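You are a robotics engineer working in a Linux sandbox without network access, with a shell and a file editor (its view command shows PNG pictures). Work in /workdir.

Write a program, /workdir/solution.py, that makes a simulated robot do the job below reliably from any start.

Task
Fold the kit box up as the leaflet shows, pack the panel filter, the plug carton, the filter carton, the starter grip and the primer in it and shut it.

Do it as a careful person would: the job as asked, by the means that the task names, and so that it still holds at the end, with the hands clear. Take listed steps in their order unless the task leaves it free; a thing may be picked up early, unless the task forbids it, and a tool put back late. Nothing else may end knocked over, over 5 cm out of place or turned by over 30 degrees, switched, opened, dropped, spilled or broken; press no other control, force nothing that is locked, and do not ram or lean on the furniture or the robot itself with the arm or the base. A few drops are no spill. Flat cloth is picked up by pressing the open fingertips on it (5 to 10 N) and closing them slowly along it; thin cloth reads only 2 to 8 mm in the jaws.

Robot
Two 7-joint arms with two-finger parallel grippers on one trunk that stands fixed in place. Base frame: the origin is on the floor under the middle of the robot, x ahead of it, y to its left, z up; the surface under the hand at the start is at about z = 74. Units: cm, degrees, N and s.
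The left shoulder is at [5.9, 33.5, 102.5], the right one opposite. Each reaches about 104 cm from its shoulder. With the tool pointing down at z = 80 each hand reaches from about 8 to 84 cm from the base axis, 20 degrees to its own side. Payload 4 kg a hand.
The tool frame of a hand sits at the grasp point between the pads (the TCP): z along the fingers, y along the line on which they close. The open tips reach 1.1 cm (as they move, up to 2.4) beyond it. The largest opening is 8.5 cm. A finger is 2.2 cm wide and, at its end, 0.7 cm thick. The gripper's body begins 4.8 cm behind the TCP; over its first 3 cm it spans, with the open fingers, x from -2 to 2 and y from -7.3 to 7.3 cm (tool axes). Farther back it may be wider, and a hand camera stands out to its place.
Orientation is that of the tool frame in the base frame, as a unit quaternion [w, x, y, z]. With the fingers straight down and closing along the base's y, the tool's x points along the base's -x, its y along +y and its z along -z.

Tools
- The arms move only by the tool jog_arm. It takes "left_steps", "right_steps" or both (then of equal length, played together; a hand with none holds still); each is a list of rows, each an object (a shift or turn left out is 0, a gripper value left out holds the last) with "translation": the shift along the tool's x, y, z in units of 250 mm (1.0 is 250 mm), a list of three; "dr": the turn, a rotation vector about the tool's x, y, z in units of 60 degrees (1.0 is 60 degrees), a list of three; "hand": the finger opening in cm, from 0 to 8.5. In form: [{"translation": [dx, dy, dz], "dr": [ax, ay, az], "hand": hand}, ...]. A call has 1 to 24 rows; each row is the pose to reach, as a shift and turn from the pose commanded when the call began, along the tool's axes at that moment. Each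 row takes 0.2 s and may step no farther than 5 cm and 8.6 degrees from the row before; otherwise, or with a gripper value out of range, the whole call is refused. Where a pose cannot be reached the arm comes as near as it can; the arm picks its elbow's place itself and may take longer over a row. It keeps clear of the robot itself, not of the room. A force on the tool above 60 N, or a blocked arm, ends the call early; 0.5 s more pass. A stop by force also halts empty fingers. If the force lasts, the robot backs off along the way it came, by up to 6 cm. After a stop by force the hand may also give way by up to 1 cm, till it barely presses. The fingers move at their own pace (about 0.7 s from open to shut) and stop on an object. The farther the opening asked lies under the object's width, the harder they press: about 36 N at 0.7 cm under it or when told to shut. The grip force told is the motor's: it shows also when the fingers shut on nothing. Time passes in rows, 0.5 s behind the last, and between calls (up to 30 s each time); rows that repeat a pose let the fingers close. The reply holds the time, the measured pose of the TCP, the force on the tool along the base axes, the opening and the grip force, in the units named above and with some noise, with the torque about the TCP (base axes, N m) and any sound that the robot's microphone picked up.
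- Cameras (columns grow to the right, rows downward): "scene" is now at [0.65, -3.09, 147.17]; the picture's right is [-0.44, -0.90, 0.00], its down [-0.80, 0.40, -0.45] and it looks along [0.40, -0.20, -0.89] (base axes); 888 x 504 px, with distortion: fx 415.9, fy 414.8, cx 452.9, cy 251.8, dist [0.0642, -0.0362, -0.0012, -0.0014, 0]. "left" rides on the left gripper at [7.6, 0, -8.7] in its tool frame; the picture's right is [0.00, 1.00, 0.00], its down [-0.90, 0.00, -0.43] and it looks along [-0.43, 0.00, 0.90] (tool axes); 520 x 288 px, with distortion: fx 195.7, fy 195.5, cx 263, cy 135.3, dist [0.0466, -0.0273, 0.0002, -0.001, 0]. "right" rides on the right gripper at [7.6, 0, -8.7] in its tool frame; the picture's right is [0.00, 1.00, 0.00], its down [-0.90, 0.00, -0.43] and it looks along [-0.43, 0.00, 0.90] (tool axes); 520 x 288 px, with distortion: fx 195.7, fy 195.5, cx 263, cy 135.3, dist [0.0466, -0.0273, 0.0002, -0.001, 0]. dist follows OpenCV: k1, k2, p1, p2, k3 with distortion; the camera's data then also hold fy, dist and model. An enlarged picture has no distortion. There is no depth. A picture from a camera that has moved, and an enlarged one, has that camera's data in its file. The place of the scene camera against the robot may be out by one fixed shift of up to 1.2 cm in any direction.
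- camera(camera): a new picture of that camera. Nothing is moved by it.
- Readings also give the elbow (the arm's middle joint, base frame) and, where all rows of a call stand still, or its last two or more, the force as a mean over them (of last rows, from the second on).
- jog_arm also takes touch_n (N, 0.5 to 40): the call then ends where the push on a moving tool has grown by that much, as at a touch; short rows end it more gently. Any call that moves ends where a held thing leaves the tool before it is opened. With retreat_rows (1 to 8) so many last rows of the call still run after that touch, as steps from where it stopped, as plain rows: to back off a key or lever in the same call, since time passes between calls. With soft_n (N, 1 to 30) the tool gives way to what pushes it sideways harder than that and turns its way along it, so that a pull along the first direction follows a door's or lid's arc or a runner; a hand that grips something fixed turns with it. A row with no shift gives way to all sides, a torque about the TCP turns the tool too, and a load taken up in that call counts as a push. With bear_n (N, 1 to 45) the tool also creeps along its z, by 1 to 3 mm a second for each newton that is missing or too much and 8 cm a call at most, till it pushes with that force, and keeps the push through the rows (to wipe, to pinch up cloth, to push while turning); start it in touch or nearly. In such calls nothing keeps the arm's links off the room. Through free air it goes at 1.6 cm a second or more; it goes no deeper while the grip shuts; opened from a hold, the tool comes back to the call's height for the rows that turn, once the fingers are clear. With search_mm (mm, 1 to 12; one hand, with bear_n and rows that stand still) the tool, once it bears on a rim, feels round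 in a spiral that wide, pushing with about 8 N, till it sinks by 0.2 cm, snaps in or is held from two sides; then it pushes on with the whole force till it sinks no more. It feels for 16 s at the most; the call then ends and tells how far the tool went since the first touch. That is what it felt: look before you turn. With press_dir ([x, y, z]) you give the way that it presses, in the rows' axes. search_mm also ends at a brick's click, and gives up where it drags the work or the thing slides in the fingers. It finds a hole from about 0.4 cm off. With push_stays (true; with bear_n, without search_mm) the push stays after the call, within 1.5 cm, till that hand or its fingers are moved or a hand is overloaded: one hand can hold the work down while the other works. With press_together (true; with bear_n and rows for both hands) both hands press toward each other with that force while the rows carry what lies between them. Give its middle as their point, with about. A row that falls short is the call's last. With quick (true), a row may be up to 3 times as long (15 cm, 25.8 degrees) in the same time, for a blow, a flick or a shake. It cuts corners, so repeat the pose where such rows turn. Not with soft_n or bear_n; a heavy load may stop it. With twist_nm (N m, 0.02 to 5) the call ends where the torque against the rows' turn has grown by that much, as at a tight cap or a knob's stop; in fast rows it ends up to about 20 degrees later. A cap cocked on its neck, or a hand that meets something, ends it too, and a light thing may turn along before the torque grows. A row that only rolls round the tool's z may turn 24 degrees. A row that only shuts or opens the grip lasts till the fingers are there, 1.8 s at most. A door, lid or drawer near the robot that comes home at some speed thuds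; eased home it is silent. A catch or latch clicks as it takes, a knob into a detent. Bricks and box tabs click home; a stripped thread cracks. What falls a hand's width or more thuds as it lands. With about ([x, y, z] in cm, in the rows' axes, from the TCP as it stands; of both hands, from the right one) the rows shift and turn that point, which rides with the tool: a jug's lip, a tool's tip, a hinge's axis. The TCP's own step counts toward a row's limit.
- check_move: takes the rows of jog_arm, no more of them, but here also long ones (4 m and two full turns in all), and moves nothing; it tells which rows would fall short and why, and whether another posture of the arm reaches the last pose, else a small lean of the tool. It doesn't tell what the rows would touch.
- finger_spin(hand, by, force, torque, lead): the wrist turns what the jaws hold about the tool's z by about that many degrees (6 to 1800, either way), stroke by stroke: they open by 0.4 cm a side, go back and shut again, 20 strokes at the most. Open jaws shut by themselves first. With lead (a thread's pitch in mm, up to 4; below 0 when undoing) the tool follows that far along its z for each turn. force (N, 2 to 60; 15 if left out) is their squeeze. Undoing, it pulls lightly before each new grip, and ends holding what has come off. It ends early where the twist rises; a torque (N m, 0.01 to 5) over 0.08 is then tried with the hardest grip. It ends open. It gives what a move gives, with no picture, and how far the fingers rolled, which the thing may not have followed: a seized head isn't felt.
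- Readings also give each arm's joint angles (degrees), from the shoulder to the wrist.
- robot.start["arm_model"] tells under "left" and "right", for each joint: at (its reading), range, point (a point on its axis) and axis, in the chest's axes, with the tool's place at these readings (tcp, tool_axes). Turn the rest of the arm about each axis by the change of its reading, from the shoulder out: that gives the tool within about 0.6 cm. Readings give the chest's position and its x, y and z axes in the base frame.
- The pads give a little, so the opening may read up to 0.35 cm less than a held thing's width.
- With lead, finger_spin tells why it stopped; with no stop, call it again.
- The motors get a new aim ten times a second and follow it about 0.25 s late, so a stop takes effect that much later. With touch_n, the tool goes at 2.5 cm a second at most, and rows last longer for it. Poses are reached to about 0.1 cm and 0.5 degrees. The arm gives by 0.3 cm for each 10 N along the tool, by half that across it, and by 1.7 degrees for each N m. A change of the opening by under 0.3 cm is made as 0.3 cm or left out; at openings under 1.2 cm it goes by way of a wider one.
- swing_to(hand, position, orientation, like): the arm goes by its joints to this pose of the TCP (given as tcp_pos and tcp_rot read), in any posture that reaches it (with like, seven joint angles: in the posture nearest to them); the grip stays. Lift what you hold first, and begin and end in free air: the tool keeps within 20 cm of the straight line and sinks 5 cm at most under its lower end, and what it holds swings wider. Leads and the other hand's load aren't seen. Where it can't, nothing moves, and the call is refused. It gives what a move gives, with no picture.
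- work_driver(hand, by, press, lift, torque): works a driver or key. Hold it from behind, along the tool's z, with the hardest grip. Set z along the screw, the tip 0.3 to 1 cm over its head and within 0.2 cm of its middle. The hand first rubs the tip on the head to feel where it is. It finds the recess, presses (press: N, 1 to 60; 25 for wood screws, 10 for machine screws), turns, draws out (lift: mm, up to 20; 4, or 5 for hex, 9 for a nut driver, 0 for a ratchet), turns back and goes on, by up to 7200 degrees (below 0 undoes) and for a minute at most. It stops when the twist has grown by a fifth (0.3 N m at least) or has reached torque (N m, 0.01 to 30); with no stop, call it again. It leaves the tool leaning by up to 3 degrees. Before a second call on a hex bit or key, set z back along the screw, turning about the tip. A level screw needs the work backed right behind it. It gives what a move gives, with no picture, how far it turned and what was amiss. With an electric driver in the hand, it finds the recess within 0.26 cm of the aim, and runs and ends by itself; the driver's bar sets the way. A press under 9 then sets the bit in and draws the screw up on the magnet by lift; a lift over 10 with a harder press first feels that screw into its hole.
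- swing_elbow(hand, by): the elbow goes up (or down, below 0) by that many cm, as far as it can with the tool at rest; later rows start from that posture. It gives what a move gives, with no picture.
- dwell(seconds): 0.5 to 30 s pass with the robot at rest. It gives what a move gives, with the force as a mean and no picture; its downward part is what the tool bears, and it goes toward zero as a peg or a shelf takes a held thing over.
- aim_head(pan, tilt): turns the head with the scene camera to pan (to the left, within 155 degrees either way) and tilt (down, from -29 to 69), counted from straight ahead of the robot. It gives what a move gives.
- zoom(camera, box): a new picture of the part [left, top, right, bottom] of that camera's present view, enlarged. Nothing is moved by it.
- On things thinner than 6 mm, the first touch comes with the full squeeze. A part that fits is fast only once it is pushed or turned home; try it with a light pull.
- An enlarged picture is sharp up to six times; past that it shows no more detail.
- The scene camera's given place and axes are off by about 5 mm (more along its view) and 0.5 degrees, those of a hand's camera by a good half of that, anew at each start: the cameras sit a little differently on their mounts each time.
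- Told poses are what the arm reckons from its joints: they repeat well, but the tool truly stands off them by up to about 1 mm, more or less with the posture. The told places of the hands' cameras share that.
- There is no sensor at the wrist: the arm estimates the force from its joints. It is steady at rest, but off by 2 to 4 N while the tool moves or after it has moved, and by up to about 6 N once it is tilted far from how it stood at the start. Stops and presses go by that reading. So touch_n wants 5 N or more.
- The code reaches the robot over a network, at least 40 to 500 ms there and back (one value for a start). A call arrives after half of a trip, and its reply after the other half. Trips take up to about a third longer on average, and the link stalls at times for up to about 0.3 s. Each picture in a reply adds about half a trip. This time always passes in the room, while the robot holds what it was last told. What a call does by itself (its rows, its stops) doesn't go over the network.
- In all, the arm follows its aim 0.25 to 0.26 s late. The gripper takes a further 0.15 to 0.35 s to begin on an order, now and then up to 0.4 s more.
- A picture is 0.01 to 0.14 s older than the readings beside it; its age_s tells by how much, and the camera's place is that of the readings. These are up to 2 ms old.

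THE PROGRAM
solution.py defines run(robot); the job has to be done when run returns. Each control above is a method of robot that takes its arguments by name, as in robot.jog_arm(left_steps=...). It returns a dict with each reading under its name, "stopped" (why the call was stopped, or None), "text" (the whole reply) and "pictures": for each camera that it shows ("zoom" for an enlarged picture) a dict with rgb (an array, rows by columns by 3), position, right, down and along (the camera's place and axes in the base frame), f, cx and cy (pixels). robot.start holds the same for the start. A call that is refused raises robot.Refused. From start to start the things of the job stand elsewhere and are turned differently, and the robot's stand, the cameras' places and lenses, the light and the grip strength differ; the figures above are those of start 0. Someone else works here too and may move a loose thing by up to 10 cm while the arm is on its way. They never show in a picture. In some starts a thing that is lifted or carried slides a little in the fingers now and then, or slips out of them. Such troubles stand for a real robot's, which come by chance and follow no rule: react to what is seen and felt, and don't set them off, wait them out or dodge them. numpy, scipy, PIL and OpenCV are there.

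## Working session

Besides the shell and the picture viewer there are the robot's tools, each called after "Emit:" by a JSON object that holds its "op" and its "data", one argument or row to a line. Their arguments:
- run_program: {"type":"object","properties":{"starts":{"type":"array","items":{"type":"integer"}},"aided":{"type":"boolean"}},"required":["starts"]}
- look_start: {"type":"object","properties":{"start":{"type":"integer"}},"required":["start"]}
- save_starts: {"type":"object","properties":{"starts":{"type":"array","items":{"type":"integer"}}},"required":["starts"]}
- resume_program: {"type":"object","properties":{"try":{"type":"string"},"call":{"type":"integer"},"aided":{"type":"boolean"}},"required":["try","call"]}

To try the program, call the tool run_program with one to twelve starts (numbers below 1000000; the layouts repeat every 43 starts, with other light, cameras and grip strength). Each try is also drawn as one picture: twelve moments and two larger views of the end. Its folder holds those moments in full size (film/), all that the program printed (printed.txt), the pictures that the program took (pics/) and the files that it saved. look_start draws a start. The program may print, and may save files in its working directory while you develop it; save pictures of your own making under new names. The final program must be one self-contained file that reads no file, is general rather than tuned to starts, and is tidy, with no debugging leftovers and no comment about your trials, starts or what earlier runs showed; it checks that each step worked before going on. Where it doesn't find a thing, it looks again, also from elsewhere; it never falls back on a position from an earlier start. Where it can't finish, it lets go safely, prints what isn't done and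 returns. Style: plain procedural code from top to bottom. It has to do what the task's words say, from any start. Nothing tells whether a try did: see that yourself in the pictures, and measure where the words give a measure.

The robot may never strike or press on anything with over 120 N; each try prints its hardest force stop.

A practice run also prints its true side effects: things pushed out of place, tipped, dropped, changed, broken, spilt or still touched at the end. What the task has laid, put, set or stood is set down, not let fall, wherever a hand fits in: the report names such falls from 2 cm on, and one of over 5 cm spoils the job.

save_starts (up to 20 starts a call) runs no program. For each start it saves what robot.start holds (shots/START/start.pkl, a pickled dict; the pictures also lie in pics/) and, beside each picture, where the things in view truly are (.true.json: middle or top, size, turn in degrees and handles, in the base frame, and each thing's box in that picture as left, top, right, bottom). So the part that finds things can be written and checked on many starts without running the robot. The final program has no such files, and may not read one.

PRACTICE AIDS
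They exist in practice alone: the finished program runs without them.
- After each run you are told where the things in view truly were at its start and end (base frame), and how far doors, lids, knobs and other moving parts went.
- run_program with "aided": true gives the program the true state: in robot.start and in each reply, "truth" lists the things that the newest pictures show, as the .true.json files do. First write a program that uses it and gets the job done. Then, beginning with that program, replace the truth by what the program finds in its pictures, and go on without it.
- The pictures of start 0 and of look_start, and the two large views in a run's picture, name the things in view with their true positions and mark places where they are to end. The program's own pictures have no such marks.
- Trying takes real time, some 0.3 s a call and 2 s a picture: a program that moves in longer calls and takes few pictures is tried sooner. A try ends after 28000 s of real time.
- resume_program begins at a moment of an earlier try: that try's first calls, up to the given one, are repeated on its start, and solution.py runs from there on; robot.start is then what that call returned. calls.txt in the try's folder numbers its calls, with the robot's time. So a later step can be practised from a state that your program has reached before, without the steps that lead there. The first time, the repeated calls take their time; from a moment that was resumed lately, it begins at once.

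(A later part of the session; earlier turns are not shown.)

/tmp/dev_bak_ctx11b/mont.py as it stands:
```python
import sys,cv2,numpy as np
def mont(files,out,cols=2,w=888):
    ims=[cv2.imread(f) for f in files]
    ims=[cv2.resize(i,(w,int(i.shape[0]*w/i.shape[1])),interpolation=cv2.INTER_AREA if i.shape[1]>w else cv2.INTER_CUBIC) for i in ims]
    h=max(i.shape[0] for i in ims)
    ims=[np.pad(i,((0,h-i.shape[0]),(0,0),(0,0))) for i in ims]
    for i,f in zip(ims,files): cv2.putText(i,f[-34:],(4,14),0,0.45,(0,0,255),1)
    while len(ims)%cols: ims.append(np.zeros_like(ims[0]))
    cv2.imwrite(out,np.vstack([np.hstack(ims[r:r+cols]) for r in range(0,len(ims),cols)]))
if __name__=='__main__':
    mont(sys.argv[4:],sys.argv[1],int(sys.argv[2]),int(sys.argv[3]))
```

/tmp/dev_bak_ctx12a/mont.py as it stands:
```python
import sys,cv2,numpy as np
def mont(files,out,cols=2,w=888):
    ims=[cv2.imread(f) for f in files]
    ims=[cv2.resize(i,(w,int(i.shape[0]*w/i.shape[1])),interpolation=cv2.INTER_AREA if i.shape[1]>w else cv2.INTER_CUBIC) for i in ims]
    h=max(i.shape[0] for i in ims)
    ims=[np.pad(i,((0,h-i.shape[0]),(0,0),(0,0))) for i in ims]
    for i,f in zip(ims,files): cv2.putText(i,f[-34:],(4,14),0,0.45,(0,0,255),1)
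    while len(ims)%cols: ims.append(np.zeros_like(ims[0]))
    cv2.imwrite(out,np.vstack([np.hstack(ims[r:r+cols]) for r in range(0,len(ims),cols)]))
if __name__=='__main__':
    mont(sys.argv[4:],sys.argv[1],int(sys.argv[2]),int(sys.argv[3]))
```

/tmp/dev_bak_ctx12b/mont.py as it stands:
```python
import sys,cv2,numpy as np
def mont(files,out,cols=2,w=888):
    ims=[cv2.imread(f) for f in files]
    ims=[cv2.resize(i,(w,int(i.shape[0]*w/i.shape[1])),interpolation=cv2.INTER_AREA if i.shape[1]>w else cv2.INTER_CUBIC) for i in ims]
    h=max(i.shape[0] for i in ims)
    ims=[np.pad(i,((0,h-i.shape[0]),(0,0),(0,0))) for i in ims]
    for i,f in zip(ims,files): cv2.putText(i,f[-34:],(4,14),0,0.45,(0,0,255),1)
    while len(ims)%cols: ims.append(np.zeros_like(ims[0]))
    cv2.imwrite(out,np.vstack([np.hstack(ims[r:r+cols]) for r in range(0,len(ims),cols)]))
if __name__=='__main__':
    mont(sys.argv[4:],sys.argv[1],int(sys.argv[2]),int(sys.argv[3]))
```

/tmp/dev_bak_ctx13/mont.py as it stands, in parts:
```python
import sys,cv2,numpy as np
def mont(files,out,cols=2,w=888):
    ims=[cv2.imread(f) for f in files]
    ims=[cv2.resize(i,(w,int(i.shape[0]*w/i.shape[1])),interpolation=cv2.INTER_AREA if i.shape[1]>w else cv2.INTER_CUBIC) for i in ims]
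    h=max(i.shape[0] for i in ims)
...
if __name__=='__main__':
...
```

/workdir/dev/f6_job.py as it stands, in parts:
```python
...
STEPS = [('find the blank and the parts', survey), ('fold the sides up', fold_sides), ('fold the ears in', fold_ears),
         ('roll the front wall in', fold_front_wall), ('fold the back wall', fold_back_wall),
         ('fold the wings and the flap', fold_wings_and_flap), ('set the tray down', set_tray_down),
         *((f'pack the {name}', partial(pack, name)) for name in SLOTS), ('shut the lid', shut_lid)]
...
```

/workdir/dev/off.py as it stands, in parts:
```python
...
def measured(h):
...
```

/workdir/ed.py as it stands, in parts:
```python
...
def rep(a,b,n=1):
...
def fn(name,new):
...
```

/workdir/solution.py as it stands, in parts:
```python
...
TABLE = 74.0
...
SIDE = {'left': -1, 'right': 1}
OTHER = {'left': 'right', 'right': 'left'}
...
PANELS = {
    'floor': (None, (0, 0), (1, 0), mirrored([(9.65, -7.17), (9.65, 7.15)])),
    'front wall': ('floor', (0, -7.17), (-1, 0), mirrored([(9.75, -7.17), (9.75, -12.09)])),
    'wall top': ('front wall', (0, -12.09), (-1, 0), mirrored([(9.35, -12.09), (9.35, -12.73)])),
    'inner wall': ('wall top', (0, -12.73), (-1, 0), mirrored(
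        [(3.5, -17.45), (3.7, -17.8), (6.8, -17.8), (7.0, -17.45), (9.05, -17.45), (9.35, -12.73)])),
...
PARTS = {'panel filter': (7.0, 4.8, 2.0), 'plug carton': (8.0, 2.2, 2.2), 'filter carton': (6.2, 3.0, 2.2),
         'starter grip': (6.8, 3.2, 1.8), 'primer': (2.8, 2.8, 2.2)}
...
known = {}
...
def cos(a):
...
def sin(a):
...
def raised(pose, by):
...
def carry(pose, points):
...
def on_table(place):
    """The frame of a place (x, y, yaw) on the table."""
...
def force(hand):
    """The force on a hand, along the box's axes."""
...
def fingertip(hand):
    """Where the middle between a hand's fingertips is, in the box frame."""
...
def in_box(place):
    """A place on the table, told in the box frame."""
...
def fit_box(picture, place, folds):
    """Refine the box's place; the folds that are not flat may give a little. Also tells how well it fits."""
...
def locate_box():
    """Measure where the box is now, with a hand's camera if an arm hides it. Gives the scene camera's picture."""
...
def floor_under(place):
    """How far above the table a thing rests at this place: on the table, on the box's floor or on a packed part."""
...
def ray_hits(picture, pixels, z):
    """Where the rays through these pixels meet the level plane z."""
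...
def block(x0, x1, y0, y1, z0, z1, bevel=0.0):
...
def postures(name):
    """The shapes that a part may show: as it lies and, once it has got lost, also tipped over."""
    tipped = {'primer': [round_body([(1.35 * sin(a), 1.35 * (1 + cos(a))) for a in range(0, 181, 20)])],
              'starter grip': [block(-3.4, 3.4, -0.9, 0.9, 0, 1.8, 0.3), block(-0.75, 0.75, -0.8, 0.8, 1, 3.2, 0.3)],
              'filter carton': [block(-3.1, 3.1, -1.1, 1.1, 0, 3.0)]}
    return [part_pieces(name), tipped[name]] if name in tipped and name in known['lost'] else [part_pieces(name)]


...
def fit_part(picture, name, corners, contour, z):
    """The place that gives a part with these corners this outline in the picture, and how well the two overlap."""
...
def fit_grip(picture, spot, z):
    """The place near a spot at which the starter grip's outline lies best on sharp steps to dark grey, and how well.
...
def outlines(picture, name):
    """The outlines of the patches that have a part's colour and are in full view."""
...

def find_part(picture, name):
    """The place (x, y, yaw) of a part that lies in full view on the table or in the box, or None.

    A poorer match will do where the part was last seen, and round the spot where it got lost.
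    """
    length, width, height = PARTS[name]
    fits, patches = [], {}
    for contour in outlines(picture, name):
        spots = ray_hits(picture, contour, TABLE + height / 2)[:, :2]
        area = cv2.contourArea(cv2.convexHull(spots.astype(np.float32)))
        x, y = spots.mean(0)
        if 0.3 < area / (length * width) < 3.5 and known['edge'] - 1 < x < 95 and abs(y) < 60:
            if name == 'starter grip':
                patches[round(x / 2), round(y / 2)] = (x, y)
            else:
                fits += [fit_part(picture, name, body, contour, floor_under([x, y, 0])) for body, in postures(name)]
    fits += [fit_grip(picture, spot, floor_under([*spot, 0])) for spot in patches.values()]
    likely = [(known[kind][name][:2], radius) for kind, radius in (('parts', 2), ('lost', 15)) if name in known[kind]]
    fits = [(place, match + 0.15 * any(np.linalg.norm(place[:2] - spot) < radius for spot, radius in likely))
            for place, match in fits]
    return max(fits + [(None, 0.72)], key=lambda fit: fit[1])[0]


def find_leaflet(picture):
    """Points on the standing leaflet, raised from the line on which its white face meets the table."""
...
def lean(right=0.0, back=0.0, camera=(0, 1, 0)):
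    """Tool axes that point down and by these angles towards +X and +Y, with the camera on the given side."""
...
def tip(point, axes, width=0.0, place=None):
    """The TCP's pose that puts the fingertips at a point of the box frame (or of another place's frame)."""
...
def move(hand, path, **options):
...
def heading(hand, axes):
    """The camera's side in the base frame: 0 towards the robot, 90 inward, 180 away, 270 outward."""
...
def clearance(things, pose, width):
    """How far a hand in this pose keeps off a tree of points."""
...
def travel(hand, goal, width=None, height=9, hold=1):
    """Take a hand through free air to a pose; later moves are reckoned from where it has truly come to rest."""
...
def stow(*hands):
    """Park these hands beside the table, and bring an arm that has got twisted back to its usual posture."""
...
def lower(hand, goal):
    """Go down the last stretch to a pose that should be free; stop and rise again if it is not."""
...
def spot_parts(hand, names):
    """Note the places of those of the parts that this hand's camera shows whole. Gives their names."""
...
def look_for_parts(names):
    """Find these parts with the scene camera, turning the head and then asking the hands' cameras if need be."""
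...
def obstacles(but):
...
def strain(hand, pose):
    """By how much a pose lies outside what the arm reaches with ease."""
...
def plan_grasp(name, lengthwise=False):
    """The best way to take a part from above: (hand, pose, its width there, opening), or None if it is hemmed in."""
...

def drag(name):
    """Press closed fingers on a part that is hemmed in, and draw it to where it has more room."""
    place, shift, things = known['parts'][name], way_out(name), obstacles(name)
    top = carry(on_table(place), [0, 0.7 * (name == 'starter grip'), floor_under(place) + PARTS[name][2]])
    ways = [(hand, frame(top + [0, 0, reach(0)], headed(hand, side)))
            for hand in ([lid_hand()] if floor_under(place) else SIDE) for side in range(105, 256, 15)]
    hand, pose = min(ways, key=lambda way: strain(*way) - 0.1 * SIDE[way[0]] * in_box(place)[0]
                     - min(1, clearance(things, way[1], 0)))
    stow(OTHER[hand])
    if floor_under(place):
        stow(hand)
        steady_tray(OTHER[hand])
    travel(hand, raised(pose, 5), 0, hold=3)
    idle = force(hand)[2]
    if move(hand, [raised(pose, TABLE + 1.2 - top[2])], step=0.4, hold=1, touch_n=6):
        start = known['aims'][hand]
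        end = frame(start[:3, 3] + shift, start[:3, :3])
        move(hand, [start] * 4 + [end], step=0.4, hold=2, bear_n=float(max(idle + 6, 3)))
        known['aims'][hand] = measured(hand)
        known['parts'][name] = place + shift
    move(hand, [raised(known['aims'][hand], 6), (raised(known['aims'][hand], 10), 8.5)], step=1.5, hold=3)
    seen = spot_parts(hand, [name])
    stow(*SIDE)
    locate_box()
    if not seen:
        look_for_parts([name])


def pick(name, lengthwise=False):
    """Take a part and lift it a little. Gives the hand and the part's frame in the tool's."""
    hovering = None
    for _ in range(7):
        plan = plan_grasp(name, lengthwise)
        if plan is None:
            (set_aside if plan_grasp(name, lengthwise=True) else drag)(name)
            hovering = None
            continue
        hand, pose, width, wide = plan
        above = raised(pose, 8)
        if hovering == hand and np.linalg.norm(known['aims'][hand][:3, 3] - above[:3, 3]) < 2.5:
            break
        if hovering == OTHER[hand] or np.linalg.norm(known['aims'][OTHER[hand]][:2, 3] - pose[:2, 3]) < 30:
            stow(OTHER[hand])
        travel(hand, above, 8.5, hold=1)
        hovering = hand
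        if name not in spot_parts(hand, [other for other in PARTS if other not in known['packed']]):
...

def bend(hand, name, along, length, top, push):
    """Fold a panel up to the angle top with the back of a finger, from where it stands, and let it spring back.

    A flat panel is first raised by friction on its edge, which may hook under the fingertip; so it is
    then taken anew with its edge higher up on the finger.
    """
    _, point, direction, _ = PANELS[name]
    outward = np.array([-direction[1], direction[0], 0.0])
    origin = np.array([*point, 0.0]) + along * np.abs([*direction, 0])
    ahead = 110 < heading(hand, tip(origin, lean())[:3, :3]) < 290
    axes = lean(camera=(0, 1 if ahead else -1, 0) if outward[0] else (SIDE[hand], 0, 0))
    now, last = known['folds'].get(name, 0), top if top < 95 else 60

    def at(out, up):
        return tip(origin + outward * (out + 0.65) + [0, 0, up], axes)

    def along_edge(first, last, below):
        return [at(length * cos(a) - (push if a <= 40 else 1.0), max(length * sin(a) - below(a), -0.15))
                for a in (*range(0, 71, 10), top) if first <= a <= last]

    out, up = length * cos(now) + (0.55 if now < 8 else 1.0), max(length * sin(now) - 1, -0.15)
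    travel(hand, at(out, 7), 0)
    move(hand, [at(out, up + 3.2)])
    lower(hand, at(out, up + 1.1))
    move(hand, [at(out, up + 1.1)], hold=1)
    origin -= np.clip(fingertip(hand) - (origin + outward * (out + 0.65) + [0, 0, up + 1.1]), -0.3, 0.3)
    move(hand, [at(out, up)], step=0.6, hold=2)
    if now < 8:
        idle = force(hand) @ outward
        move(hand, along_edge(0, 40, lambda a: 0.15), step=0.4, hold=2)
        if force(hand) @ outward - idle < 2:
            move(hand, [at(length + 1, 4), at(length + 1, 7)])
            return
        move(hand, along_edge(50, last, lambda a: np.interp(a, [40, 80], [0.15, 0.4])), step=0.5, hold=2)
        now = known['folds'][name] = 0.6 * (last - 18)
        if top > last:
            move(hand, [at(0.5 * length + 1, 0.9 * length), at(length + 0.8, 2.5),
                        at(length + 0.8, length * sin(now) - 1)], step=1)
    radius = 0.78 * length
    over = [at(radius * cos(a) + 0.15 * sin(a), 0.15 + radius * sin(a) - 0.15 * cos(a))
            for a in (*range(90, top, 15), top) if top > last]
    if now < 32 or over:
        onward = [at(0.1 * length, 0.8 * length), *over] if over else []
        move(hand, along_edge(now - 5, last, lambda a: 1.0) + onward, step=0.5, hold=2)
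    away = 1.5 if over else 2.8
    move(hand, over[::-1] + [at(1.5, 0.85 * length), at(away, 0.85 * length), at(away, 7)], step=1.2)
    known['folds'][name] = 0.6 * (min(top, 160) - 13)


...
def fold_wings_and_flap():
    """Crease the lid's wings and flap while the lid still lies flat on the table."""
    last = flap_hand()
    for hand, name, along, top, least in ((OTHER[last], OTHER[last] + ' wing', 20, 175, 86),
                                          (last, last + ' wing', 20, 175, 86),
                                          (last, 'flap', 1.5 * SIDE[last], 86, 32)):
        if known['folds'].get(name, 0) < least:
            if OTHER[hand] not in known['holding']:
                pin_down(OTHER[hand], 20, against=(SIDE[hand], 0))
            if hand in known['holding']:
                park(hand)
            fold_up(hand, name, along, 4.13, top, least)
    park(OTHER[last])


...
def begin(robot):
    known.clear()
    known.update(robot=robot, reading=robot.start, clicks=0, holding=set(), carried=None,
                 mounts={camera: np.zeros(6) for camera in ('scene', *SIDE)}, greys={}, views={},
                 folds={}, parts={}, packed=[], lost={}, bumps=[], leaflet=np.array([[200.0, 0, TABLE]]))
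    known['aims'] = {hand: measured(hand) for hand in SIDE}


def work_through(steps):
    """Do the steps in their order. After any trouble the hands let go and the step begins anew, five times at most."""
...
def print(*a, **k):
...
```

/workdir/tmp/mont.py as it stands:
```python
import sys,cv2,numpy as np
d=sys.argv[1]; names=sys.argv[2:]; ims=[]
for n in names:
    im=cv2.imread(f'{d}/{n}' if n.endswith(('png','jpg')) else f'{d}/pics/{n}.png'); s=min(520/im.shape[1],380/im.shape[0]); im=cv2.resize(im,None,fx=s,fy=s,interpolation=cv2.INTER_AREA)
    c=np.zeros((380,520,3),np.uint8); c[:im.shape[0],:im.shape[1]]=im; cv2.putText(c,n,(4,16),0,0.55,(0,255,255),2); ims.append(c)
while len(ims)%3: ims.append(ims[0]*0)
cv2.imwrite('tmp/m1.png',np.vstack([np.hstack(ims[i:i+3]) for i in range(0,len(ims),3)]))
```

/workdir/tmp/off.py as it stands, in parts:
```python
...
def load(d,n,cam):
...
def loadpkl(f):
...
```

```bash
cd /workdir; d=runs/094_start4321; ls $d/pics/*.png | xargs -n1 basename | sed 's/.png//' | awk -F_ '$1>295 && $1<460' | tr '\n' ' '; echo; awk '$1>=285 && $1<=345 {printf "%s %s %s|", $1,$2,$4}' $d/calls.txt | sed 's/jog_arm/j/g'; echo;  awk '$1>=85 && $1<=150 {printf "%s %s %s|", $1,$2,$4}' $d/calls.txt | sed 's/jog_arm/j/g'; echo; grep "STEP" runs/095_start4321/log.txt
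```

```text
307_right 309_zoom 310_zoom 319_right 322_zoom 324_zoom 329_zoom 333_scene 334_zoom 336_zoom 344_zoom 346_scene 347_zoom 348_zoom 350_left 356_left 357_zoom 361_zoom 363_scene 365_scene 367_scene 369_scene 371_left 374_right 376_scene 378_scene 380_scene 382_scene 384_left 387_right 391_zoom 399_left 402_zoom 404_right 406_scene 408_scene 410_scene 412_scene 415_left 418_right 420_scene 422_scene 424_scene 426_scene 428_left 431_right 433_scene 435_scene 437_scene 439_scene 441_left 444_right 446_scene 448_scene 450_scene 452_scene 454_left 458_zoom 
285 625.3 j|286 625.6 zoom|287 630.1 j|288 634.0 swing_to|289 636.7 swing_to|290 636.9 camera|291 638.9 zoom|292 644.8 j|293 645.0 zoom|294 646.6 j|295 649.1 j|296 651.3 j|297 653.7 j|298 655.5 j|299 656.6 j|300 659.3 j|301 659.6 zoom|302 663.3 j|303 663.6 camera|304 665.2 zoom|305 666.0 zoom|306 669.3 j|307 669.5 camera|308 672.2 j|309 673.4 j|310 676.3 j|311 678.2 j|312 679.8 j|313 680.1 camera|314 680.5 zoom|315 686.0 j|316 690.1 j|317 692.0 j|318 692.2 zoom|319 694.2 j|320 694.5 camera|321 696.3 aim_head|322 696.5 camera|323 698.6 aim_head|324 698.8 camera|325 700.6 aim_head|326 700.8 camera|327 705.1 j|328 705.3 camera|329 709.7 j|330 714.0 j|331 714.2 camera|332 718.7 j|333 718.9 camera|334 720.7 aim_head|335 721.0 camera|336 723.1 aim_head|337 723.3 camera|338 725.1 aim_head|339 725.3 camera|340 729.8 j|341 730.1 camera|342 734.4 j|343 738.7 j|344 738.9 camera|345 743.6 j|
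85 178.8 j|86 181.2 j|87 182.6 j|88 184.8 j|89 188.9 j|90 190.8 j|91 193.9 j|92 196.6 j|93 199.4 j|94 199.7 zoom|95 203.2 j|96 207.8 j|97 208.0 zoom|98 210.2 j|99 212.0 j|100 213.6 j|101 214.9 j|102 216.2 j|103 216.5 zoom|104 220.8 j|105 221.9 j|106 224.1 j|107 227.4 j|108 229.3 j|109 231.7 j|110 234.6 j|111 237.0 j|112 238.2 j|113 240.4 j|114 243.8 j|115 245.8 j|116 248.8 j|117 251.9 j|118 253.0 j|119 254.5 j|120 259.4 j|121 262.8 swing_to|122 267.3 j|123 270.3 swing_to|124 272.8 j|125 273.1 camera|126 274.9 zoom|127 280.5 j|128 280.7 zoom|129 282.9 j|130 284.8 j|131 286.3 j|132 287.7 j|133 289.1 j|134 289.4 zoom|135 293.0 j|136 298.1 j|137 298.4 zoom|138 300.6 j|139 302.3 j|140 303.8 j|141 305.2 j|142 306.6 j|143 306.8 zoom|144 310.4 j|145 313.9 j|146 314.1 camera|147 315.8 zoom|148 320.6 j|149 320.9 zoom|150 323.2 j|
0 === STEP 0 find the blank and the parts t=0
15 === STEP 1 fold the sides up t=35
67 === STEP 2 fold the ears in t=142
120 === STEP 3 roll the front wall in t=259
173 === STEP 4 fold the back wall t=383
205 === STEP 5 fold the wings and the flap t=456
256 === STEP 6 set the tray down t=567
280 === STEP 7 pack the panel filter t=617
297 === STEP 8 pack the plug carton t=652
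315 === STEP 9 pack the filter carton t=686
329 === STEP 9 pack the filter carton t=712
349 === STEP 10 pack the starter grip t=746
366 === STEP 11 pack the primer t=778
383 === STEP 12 shut the lid t=810
```

```bash
cd /workdir; python3 tmp/mont.py runs/094_start4321 356_left 361_zoom 371_left 374_right 384_left 399_left
```

```text
(no output)
```

View /workdir/tmp/m1.png

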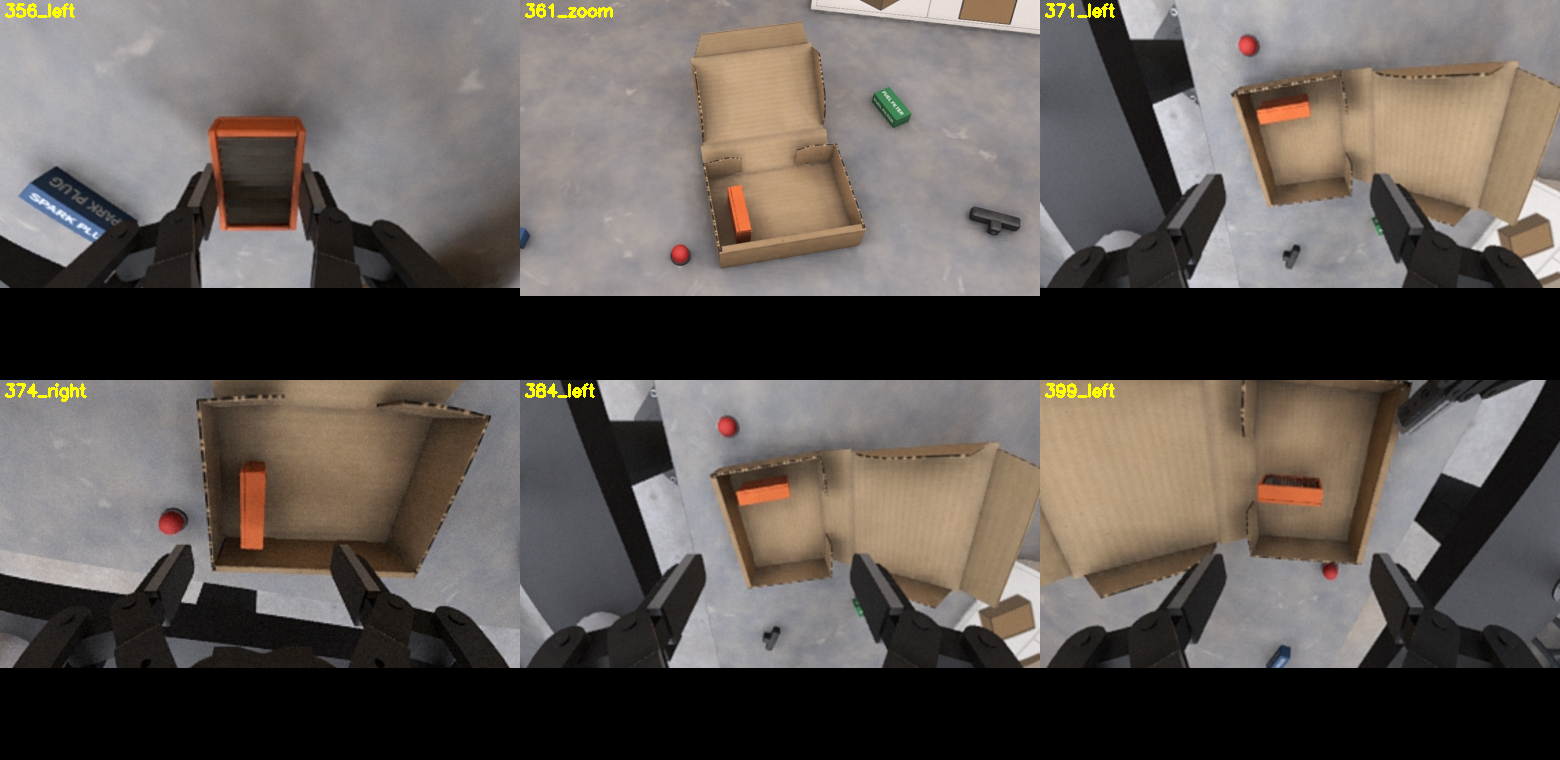

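```bash
cd /workdir; python3 - <<'E'
from ed import *
fn('bend', '''def bend(hand, name, along, length, top, push):
    """Fold a panel over to the angle top with the back of a finger, from where it stands, and let it spring back.

    A flat panel is first raised by friction on its edge, which may hook under the fingertip; so it is
    then taken anew with its edge higher up on the finger.
    """
    _, point, direction, _ = PANELS[name]
    outward = np.array([-direction[1], direction[0], 0.0])
    origin = np.array([*point, 0.0]) + along * np.abs([*direction, 0])
    ahead = 110 < heading(hand, tip(origin, lean())[:3, :3]) < 290
    axes = lean(camera=(0, 1 if ahead else -1, 0) if outward[0] else (SIDE[hand], 0, 0))
    now = known['folds'].get(name, 0)

    def at(out, up):
        return tip(origin + outward * (out + 0.65) + [0, 0, up], axes)

    def on_edge(angle, below):
        return at(length * cos(angle) - (push if angle <= 40 else 1.0), max(length * sin(angle) - below, -0.15))

    out, up = length * cos(now) + (0.55 if now < 8 else 1.0), max(length * sin(now) - 1, -0.15)
    travel(hand, at(out, 7), 0)
    move(hand, [at(out, up + 3.2)])
    lower(hand, at(out, up + 1.1))
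    move(hand, [at(out, up + 1.1)], hold=1)
    origin -= np.clip(fingertip(hand) - (origin + outward * (out + 0.65) + [0, 0, up + 1.1]), -0.3, 0.3)
    move(hand, [at(out, up)], step=0.6, hold=2)
    if now < 8:
        idle = force(hand) @ outward
        move(hand, [on_edge(a, 0.15) for a in range(0, 41, 10)], step=0.4, hold=2)
        if force(hand) @ outward - idle < 2:
            move(hand, [at(length + 1, 4), at(length + 1, 7)])
            return
        move(hand, [on_edge(50, 0.21), on_edge(60, 0.28)], step=0.5, hold=2)
        now = known['folds'][name] = 25
        move(hand, [at(0.5 * length + 1, 0.9 * length), at(length + 0.8, 2.5), at(length + 0.8, length * sin(now) - 1)],
             step=1)
    radius, away = 0.78 * length, 1.5 if top > 135 else 2.8
    rising = [on_edge(a, 1) for a in range(0, 61, 10) if a >= now - 5] + [at(0.1 * length, 0.8 * length)]
    over = [at(radius * cos(a) + 0.15 * sin(a), 0.15 + radius * sin(a) - 0.15 * cos(a))
            for a in (*range(90, top, 15), top)]
    move(hand, rising + over, step=0.5, hold=2)
    move(hand, over[::-1] + [at(1.5, 0.85 * length), at(away, 0.85 * length), at(away, 7)], step=1.2)
    known['folds'][name] = 0.6 * (min(top, 160) - 13)
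''')
rep("(last, 'flap', 1.5 * SIDE[last], 86, 32)):", "(last, 'flap', 1.5 * SIDE[last], 105, 38)):")
rep('''    """Crease the lid's wings and flap while the lid still lies flat on the table."""''',
'''    """Crease the lid's wings and flap while the lid still lies flat on the table.

    The flap is creased only part way: its spring against the front wall is what keeps the lid shut.
    """''')
rep("""              'filter carton': [block(-3.1, 3.1, -1.1, 1.1, 0, 3.0)]}""",
    """              'filter carton': [block(-3.1, 3.1, -1.1, 1.1, 0, 3.0)],
              'panel filter': [block(-3.5, 3.5, -1.0, 1.0, 0, 4.8)]}""")
fn('find_part', '''def find_part(picture, name):
    """The place (x, y, yaw) of a part in full view on the table or in the box, or None. Notes if it stands on edge.

    A poorer match will do where the part was last seen, and round the spot where it got lost.
    """
    length, width, height = PARTS[name]
    fits, patches = [], {}
    for contour in outlines(picture, name):
        spots = ray_hits(picture, contour, TABLE + height / 2)[:, :2]
        area = cv2.contourArea(cv2.convexHull(spots.astype(np.float32)))
        x, y = spots.mean(0)
        if 0.3 < area / (length * width) < 3.5 and known['edge'] - 1 < x < 95 and abs(y) < 60:
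            if name == 'starter grip':
                patches[round(x / 2), round(y / 2)] = (x, y)
            else:
                fits += [(*fit_part(picture, name, body, contour, floor_under([x, y, 0])), body[:, 2].max() > 4)
                         for body, in postures(name)]
    fits += [(*fit_grip(picture, spot, floor_under([*spot, 0])), False) for spot in patches.values()]
    likely = [(known[kind][name][:2], radius) for kind, radius in (('parts', 2), ('lost', 15)) if name in known[kind]]
    fits = [(place, match + 0.15 * any(np.linalg.norm(place[:2] - spot) < radius for spot, radius in likely), on_edge)
            for place, match, on_edge in fits]
    place, _, known['on edge'][name] = max(fits + [(None, 0.72, known['on edge'].get(name))], key=lambda fit: fit[1])
    return place
''')
rep("""    move(hand, [raised(known['aims'][hand], 6), (raised(known['aims'][hand], 10), 8.5)], step=1.5, hold=3)
    seen = spot_parts(hand, [name])
    stow(*SIDE)
    locate_box()
    if not seen:
        look_for_parts([name])
""", '''    look_again(hand, name)


def topple(name):
    """Push a part that stands on edge over, to the side with more room; one close to a wall is first drawn off it."""
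    place, things = known['parts'][name], obstacles(name)
    ahead = [(x, y, 3.5) for x in (-3, 3) for y in range(2, 7)]
    facing = max(place, place + [0, 0, 180], key=lambda way: things.query(carry(on_table(way), ahead))[0].min())
    ways = [(hand, *(tip([0, y, floor_under(place) + z], lean(camera=(side, 0, 0)), 0, facing)
                     for y, z in ((-2.6, 3.5), (0.7, 4.5)))) for hand in SIDE for side in (1, -1)]
    hand, start, end = min(ways, key=lambda way: strain(*way[:2]) + abs(heading(way[0], way[1][:3, :3]) - 150) / 100
                           - 3 * min(0.5, clearance(things, way[1], 0)))
    if clearance(things, start, 0) < 0.3:
        drag(name)
        return
    stow(OTHER[hand])
    travel(hand, raised(start, 4), 0, hold=3)
    if not move(hand, [start], step=0.5, hold=1, touch_n=6):
        move(hand, [end], step=0.4, hold=2)
    look_again(hand, name)
''')
rep('''def drag(name):
''', '''def look_again(hand, name):
    """Take the hand up off a part that it has pushed, and see where that lies now."""
    move(hand, [raised(known['aims'][hand], 6), (raised(known['aims'][hand], 10), 8.5)], step=1.5, hold=3)
    seen = spot_parts(hand, [name])
    stow(*SIDE)
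    locate_box()
    if not seen:
        look_for_parts([name])


def drag(name):
''')
rep("""    for _ in range(7):
        plan = plan_grasp(name, lengthwise)
        if plan is None:
            (set_aside if plan_grasp(name, lengthwise=True) else drag)(name)
            hovering = None
            continue
""", """    for _ in range(8):
        plan, on_edge = plan_grasp(name, lengthwise), known['on edge'][name]
        if on_edge or plan is None:
            (topple if on_edge else set_aside if plan_grasp(name, lengthwise=True) else drag)(name)
            hovering = None
            continue
""")
rep("""    known['aims'] = {hand: measured(hand) for hand in SIDE}


def work_through""", """    known['on edge'] = dict.fromkeys(PARTS, False)
    known['aims'] = {hand: measured(hand) for hand in SIDE}


def work_through""")
rep("known['on edge'].get(name))]", "known['on edge'][name])]")
E
./mk final; awk 'length>120' solution.py
cat > tmp/t31.py <<'E'
exec(open('/workdir/tmp/off.py').read())
d='runs/094_start4321'
f=sorted(glob.glob('runs/095_start4321/v2[89]*_fit.pkl'))[2]; s,p=loadpkl(f); known['on edge']=dict.fromkeys(PARTS,False)
z=load(d,'361_zoom','scene'); known['box'],fit=fit_box(z,known['box'],known['folds']); print(known['box'],fit)
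known['lost']={'panel filter':np.array([42,0,80.])}; known['parts'].pop('panel filter',0)
hidden_by_arms=lambda p: np.zeros(p['rgb'].shape[:2],bool)
for n in ('363_scene','371_left','374_right','384_left','399_left','406_scene','404_right'):
    p=load(d,n,n.split('_')[1]); r=find_part(p,'panel filter'); print(n,None if r is None else np.round(in_box(r),1),known['on edge']['panel filter'])
E
python3 tmp/t31.py; grep -n "STEP 7" runs/095_start4321/log.txt
```

```text
[ 43.94339978  -6.05317117 -80.02851489] 1.0
363_scene [-6.2 -0.8 93.2] True
371_left [-6.  -1.3 91.4] True
374_right [ -6.2  -1.3 270.5] True
384_left [-6.  -1.3 89.5] True
399_left [ -1.3   2.4 270.5] True
406_scene [-1.3  2.4 92.1] True
404_right [-1.3  2.4 89.4] True
286:280 === STEP 7 pack the panel filter t=617
```

```bash
cd /workdir; cat > tmp/c.py <<'E'
def custom():
    known['aims'] = {hand: measured(hand) for hand in SIDE}
    known['lost']['panel filter'] = np.array([42, 0, 80.]); known['parts'].pop('panel filter', 0)
    work_through(STEPS[7:8])
E
./mk from=095_start4321:280:7 with=tmp/c.py
```

```text
(no output)
```

Emit:
{"op": "resume_program", "data": {
  "try": "094_start4321",
  "call": 317,
  "aided": true
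}}

```text
start 4321: the program ran to its end; ended at 760 s after 33 calls; force stops 0; side effects: none; picture: runs/097_start4321/film.png
truly, at the start (base frame, cm): kit box middle [59.1, -1.6, 74.1], turned -84.0 degrees; panel filter middle [53.8, 25.6, 75.0], turned 40.0 degrees; kit box inside top [59.2, -1.6, 74.3], turned -84.0 degrees; plug carton middle [40.0, 33.4, 75.1], turned -102.0 degrees; filter carton middle [62.3, -25.0, 75.1], turned -154.0 degrees; starter grip middle [41.5, -36.3, 74.9], turned -108.0 degrees; primer middle [37.0, 7.8, 75.1], turned 61.0 degrees; kit box right front ear middle [50.6, -14.7, 74.1], turned to -0.0 degrees (shut 90.0, open 0.0); kit box right side middle [60.3, -13.7, 74.1], turned to 0.0 degrees (shut 90.0, open 0.0); kit box right back ear middle [69.8, -12.7, 74.1], turned to 0.0 degrees (shut 90.0, open 0.0); kit box front wall middle [49.5, -2.6, 74.1], turned to -0.0 degrees (shut 90.0, open 0.0); kit box wall top middle [46.7, -2.9, 74.1], turned to -0.0 degrees (shut 90.0, open 0.0); kit box inner wall middle [44.0, -3.2, 74.1], turned to -0.0 degrees (shut 90.0, open 0.0); kit box left front ear middle [48.1, 9.4, 74.1], turned to -0.0 degrees (shut 90.0, open 0.0); kit box right lid wing middle [79.1, -10.7, 74.1], turned to 0.0 degrees (shut 90.0, open 0.0); kit box left side middle [57.8, 10.4, 74.1], turned to 0.0 degrees (shut 90.0, open 0.0)
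truly, at the end (base frame, cm): kit box middle [44.0, -5.9, 74.1], turned -80.0 degrees; panel filter middle [41.8, -1.2, 75.3], turned 10.0 degrees; kit box inside top [44.1, -5.9, 74.3], turned -80.0 degrees; plug carton middle [40.0, 33.4, 75.1], turned -102.0 degrees; filter carton middle [62.3, -25.0, 75.1], turned -154.0 degrees; starter grip middle [41.5, -36.3, 74.9], turned -108.0 degrees; primer middle [37.0, 7.8, 75.1], turned 61.0 degrees; kit box right side middle [45.6, -15.5, 76.6], turned to 88.8 degrees (shut 90.0, open 0.0); kit box right front ear middle [38.4, -13.8, 76.7], turned to 89.6 degrees (shut 90.0, open 0.0); kit box right back ear middle [52.2, -11.6, 76.7], turned to 84.1 degrees (shut 90.0, open 0.0); kit box wall top middle [37.2, -7.1, 79.1], turned to 74.8 degrees (shut 90.0, open 0.0); kit box right lid wing middle [61.0, -12.3, 82.6], turned to 91.2 degrees (shut 90.0, open 0.0); kit box inner wall middle [37.6, -7.0, 76.8], turned to 104.1 degrees (shut 90.0, open 0.0); kit box front wall middle [36.9, -7.1, 76.6], turned to 89.6 degrees (shut 90.0, open 0.0); kit box back wall middle [53.0, -4.4, 75.6], turned to 35.8 degrees (shut 90.0, open 0.0); kit box lid middle [60.3, -3.1, 80.9], turned to 0.0 degrees (shut 90.0, open 0.0)
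truly, parts that move: kit box right front ear turns from 90 (shut) to 0 (open) degrees: -0 at the start, -33.9 to 157 on the way, 89.6 at the end; kit box right side turns from 90 (shut) to 0 (open) degrees: 0 at the start, 0 to 148.7 on the way, 88.8 at the end; kit box right back ear turns from 90 (shut) to 0 (open) degrees: 0 at the start, -33.8 to 157.8 on the way, 84.1 at the end; kit box front wall turns from 90 (shut) to 0 (open) degrees: -0 at the start, -0.1 to 91.2 on the way, 89.6 at the end; kit box wall top turns from 90 (shut) to 0 (open) degrees: -0 at the start, -0 to 80.3 on the way, 74.8 at the end; kit box inner wall turns from 90 (shut) to 0 (open) degrees: -0 at the start, -0 to 140.5 on the way, 104.1 at the end; kit box left front ear turns from 90 (shut) to 0 (open) degrees: -0 at the start, -37.1 to 157.4 on the way, 89.6 at the end; kit box right lid wing turns from 90 (shut) to 0 (open) degrees: 0 at the start, 0 to 172 on the way, 91.2 at the end
313 The kit box is folded, packed and shut.
313 end t=760
```

```bash
cd /workdir; cut -c1-170 runs/097_start4321/log.txt | sed 's/\.0\b//g'
```

```text
281 LOC [43.9, -6, -80.1] err[-0.1, -0, 0.1] yaw-0.1 | rs=89 rfe=90
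282    . stow/park l[-58.7, 7.3, 18.9] F[1, -0, -0] w4.56/0 r[45.7, -11, 18.6] F[-1, -1, -1] w0/31
283 PART panel filter scene err 0.39 3.3 tilt 90
283 GRASP panel filter None
283 DRAG panel filter [-6.2, -0.7, 273.4] -> [-0.5, 1.3, 273.4]
284    . stow/park r[45.8, -10.9, 18.7] F[0, 1, -1] w0/30
285    . stow/park l[-58.7, 7.2, 18.9] F[1, 1, -2] w4.56/0
286    . steady_tray/travel r[6.5, -6.9, 10] F[1, -1, -3] w0/30
287 LOC [43.9, -6, -80.1] err[-0.1, -0, 0.1] yaw-0.1 | rfe=90 wt=75 rs=89 iw=104 fw=90 rbe=84 lfe=90 bw=36 ls=89
288    . drag/steady_tray r[6.5, -6.9, 6.7] F[-1, -1, -1] w0/30
289    . drag/steady_tray r[6.4, -7, 6] F[5, -2, 26] w0/28
290    . drag/travel l[-6.2, -0.6, 7.3] F[1, 1, -1] w0/30
291   TXT stopped in row 8 (left hand): the force on the tool changed by as much as was asked; the commanded pose now lies on the row's line, as far along as the tool got
291    . topple/drag l[-6.1, -0.7, 5.2] F[1, -0, -0] w0/30
292    . topple/drag l[-0.5, 1.4, 3.6] F[1, 0, -2] w0/30
293    . drag/look_again l[-0.5, 1.5, 15] F[1, 0, -0] w8.52/0
295    . stow/park l[-51, 6.6, 19.4] F[1, -0, -2] w8.52/0 r[45.8, -11, 18.5] F[-2, 0, -1] w0/31
296    . stow/park l[-58.7, 7.3, 20.1] F[0, 0, -2] w8.52/0 r[45.8, -11, 18.5] F[-1, 1, -1] w0/30
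297 LOC [44, -6, -80.1] err[-0, 0, 0.1] yaw-0.1 | rs=89 rfe=90
297 GRASP panel filter ('right', [43.5, -2.3, 77.1], 169, [0, 0, -1], 4.8, 6.6)
298    . pick/travel r[-3.8, 0, 10] F[-0, -1, -1] w8.52/0
299 GRASP panel filter ('right', [43.5, -2.3, 77.1], 170, [0, 0, -1], 4.8, 6.6)
300    . pick/travel r[-3.7, 0.1, 9.4] F[-1, -1, -1] w6.6/0
301    . pack/pick r[-3.8, 0.1, 6.2] F[-1, -0, -1] w6.6/0
302    . pack/pick r[-3.8, 0.1, 1.4] F[-0, -1, 0] w6.6/0
303    . pick/grip r[-3.8, 0.1, 1] F[-0, -1, -0] w4.8/17
304    . pack/pick r[-3.8, 0.2, 4] F[-1, -1, -3] w4.8/17
305 HELD panel filter True [0.2, 0.1, 0.1] 180
306 LOC [44, -6, -80.1] err[-0, 0, 0.1] yaw-0.1 | ls=89 wt=75 iw=104 lbe=84 fw=90 bw=36 rfe=90 rbe=84 rs=89
307    . put/carry_to r[-5, -1.5, 6.9] F[-0, 1, -1] w4.8/17
308    . pack/put r[-5, -1.5, 4.1] F[-1, -1, 0] w4.8/17
309    . pack/put r[-5.1, -1.5, 1] F[-0, -0, 2] w4.8/17
310    . put/grip r[-5.1, -1.5, 1] F[-1, -1, 1] w5.52/0
311    . pack/put r[-5, -1.5, 13.1] F[-1, -0, -2] w8.52/0
313    . pack/park r[24.1, -6.1, 16.9] F[-1, -0, -1] w8.52/0
313 PACKED panel filter True [-5.1, -1.5, 89.6]
313 PRINT The kit box is folded, packed and shut.
313 PRINT end t=760
```

Emit:
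{"op": "resume_program", "data": {
  "try": "094_start4321",
  "call": 385,
  "aided": true
}}

```text
start 4321: the program ran to its end; ended at 882 s after 27 calls; force stops 0; side effects: none; picture: runs/098_start4321/film.png
truly, at the start (base frame, cm): kit box middle [59.1, -1.6, 74.1], turned -84.0 degrees; panel filter middle [53.8, 25.6, 75.0], turned 40.0 degrees; kit box inside top [59.2, -1.6, 74.3], turned -84.0 degrees; plug carton middle [40.0, 33.4, 75.1], turned -102.0 degrees; filter carton middle [62.3, -25.0, 75.1], turned -154.0 degrees; starter grip middle [41.5, -36.3, 74.9], turned -108.0 degrees; primer middle [37.0, 7.8, 75.1], turned 61.0 degrees; kit box right front ear middle [50.6, -14.7, 74.1], turned to -0.0 degrees (shut 90.0, open 0.0); kit box right side middle [60.3, -13.7, 74.1], turned to 0.0 degrees (shut 90.0, open 0.0); kit box right back ear middle [69.8, -12.7, 74.1], turned to 0.0 degrees (shut 90.0, open 0.0); kit box front wall middle [49.5, -2.6, 74.1], turned to -0.0 degrees (shut 90.0, open 0.0); kit box wall top middle [46.7, -2.9, 74.1], turned to -0.0 degrees (shut 90.0, open 0.0); kit box inner wall middle [44.0, -3.2, 74.1], turned to -0.0 degrees (shut 90.0, open 0.0); kit box left front ear middle [48.1, 9.4, 74.1], turned to -0.0 degrees (shut 90.0, open 0.0); kit box right lid wing middle [79.1, -10.7, 74.1], turned to 0.0 degrees (shut 90.0, open 0.0); kit box left side middle [57.8, 10.4, 74.1], turned to 0.0 degrees (shut 90.0, open 0.0)
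truly, at the end (base frame, cm): kit box middle [43.9, -5.8, 74.1], turned -80.0 degrees; panel filter middle [41.8, -1.2, 75.3], turned 10.0 degrees; kit box inside top [44.1, -5.8, 74.3], turned -80.0 degrees; plug carton middle [40.0, 33.4, 75.1], turned -102.0 degrees; filter carton middle [62.3, -25.0, 75.1], turned -154.0 degrees; starter grip middle [41.5, -36.3, 74.9], turned -108.0 degrees; primer middle [37.0, 7.8, 75.1], turned 61.0 degrees; kit box right side middle [45.6, -15.4, 76.6], turned to 88.8 degrees (shut 90.0, open 0.0); kit box right back ear middle [52.1, -11.5, 76.7], turned to 84.1 degrees (shut 90.0, open 0.0); kit box wall top middle [37.2, -7.0, 79.1], turned to 74.8 degrees (shut 90.0, open 0.0); kit box right lid wing middle [61.0, -12.2, 82.5], turned to 91.2 degrees (shut 90.0, open 0.0); kit box inner wall middle [37.6, -6.9, 76.8], turned to 104.1 degrees (shut 90.0, open 0.0); kit box front wall middle [36.9, -7.1, 76.6], turned to 89.6 degrees (shut 90.0, open 0.0); kit box back wall middle [53.0, -4.3, 75.6], turned to 35.4 degrees (shut 90.0, open 0.0); kit box lid middle [60.3, -3.0, 80.9], turned to -0.0 degrees (shut 90.0, open 0.0); kit box left back ear middle [49.8, 2.3, 76.7], turned to 84.1 degrees (shut 90.0, open 0.0)
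truly, parts that move: kit box right front ear turns from 90 (shut) to 0 (open) degrees: -0 at the start, -0 to -0 on the way, -0 at the end; kit box right side turns from 90 (shut) to 0 (open) degrees: 0 at the start, 0 to 88.8 on the way, 88.8 at the end; kit box right back ear turns from 90 (shut) to 0 (open) degrees: 0 at the start, 0 to 84.1 on the way, 84.1 at the end; kit box front wall turns from 90 (shut) to 0 (open) degrees: -0 at the start, -0 to 89.7 on the way, 89.6 at the end; kit box wall top turns from 90 (shut) to 0 (open) degrees: -0 at the start, -0 to 74.8 on the way, 74.8 at the end; kit box inner wall turns from 90 (shut) to 0 (open) degrees: -0 at the start, -0 to 104.1 on the way, 104.1 at the end; kit box left front ear turns from 90 (shut) to 0 (open) degrees: -0 at the start, -0 to 89.6 on the way, 89.6 at the end; kit box right lid wing turns from 90 (shut) to 0 (open) degrees: 0 at the start, 0 to 91.2 on the way, 91.2 at the end
307 The kit box is folded, packed and shut.
307 end t=882
```

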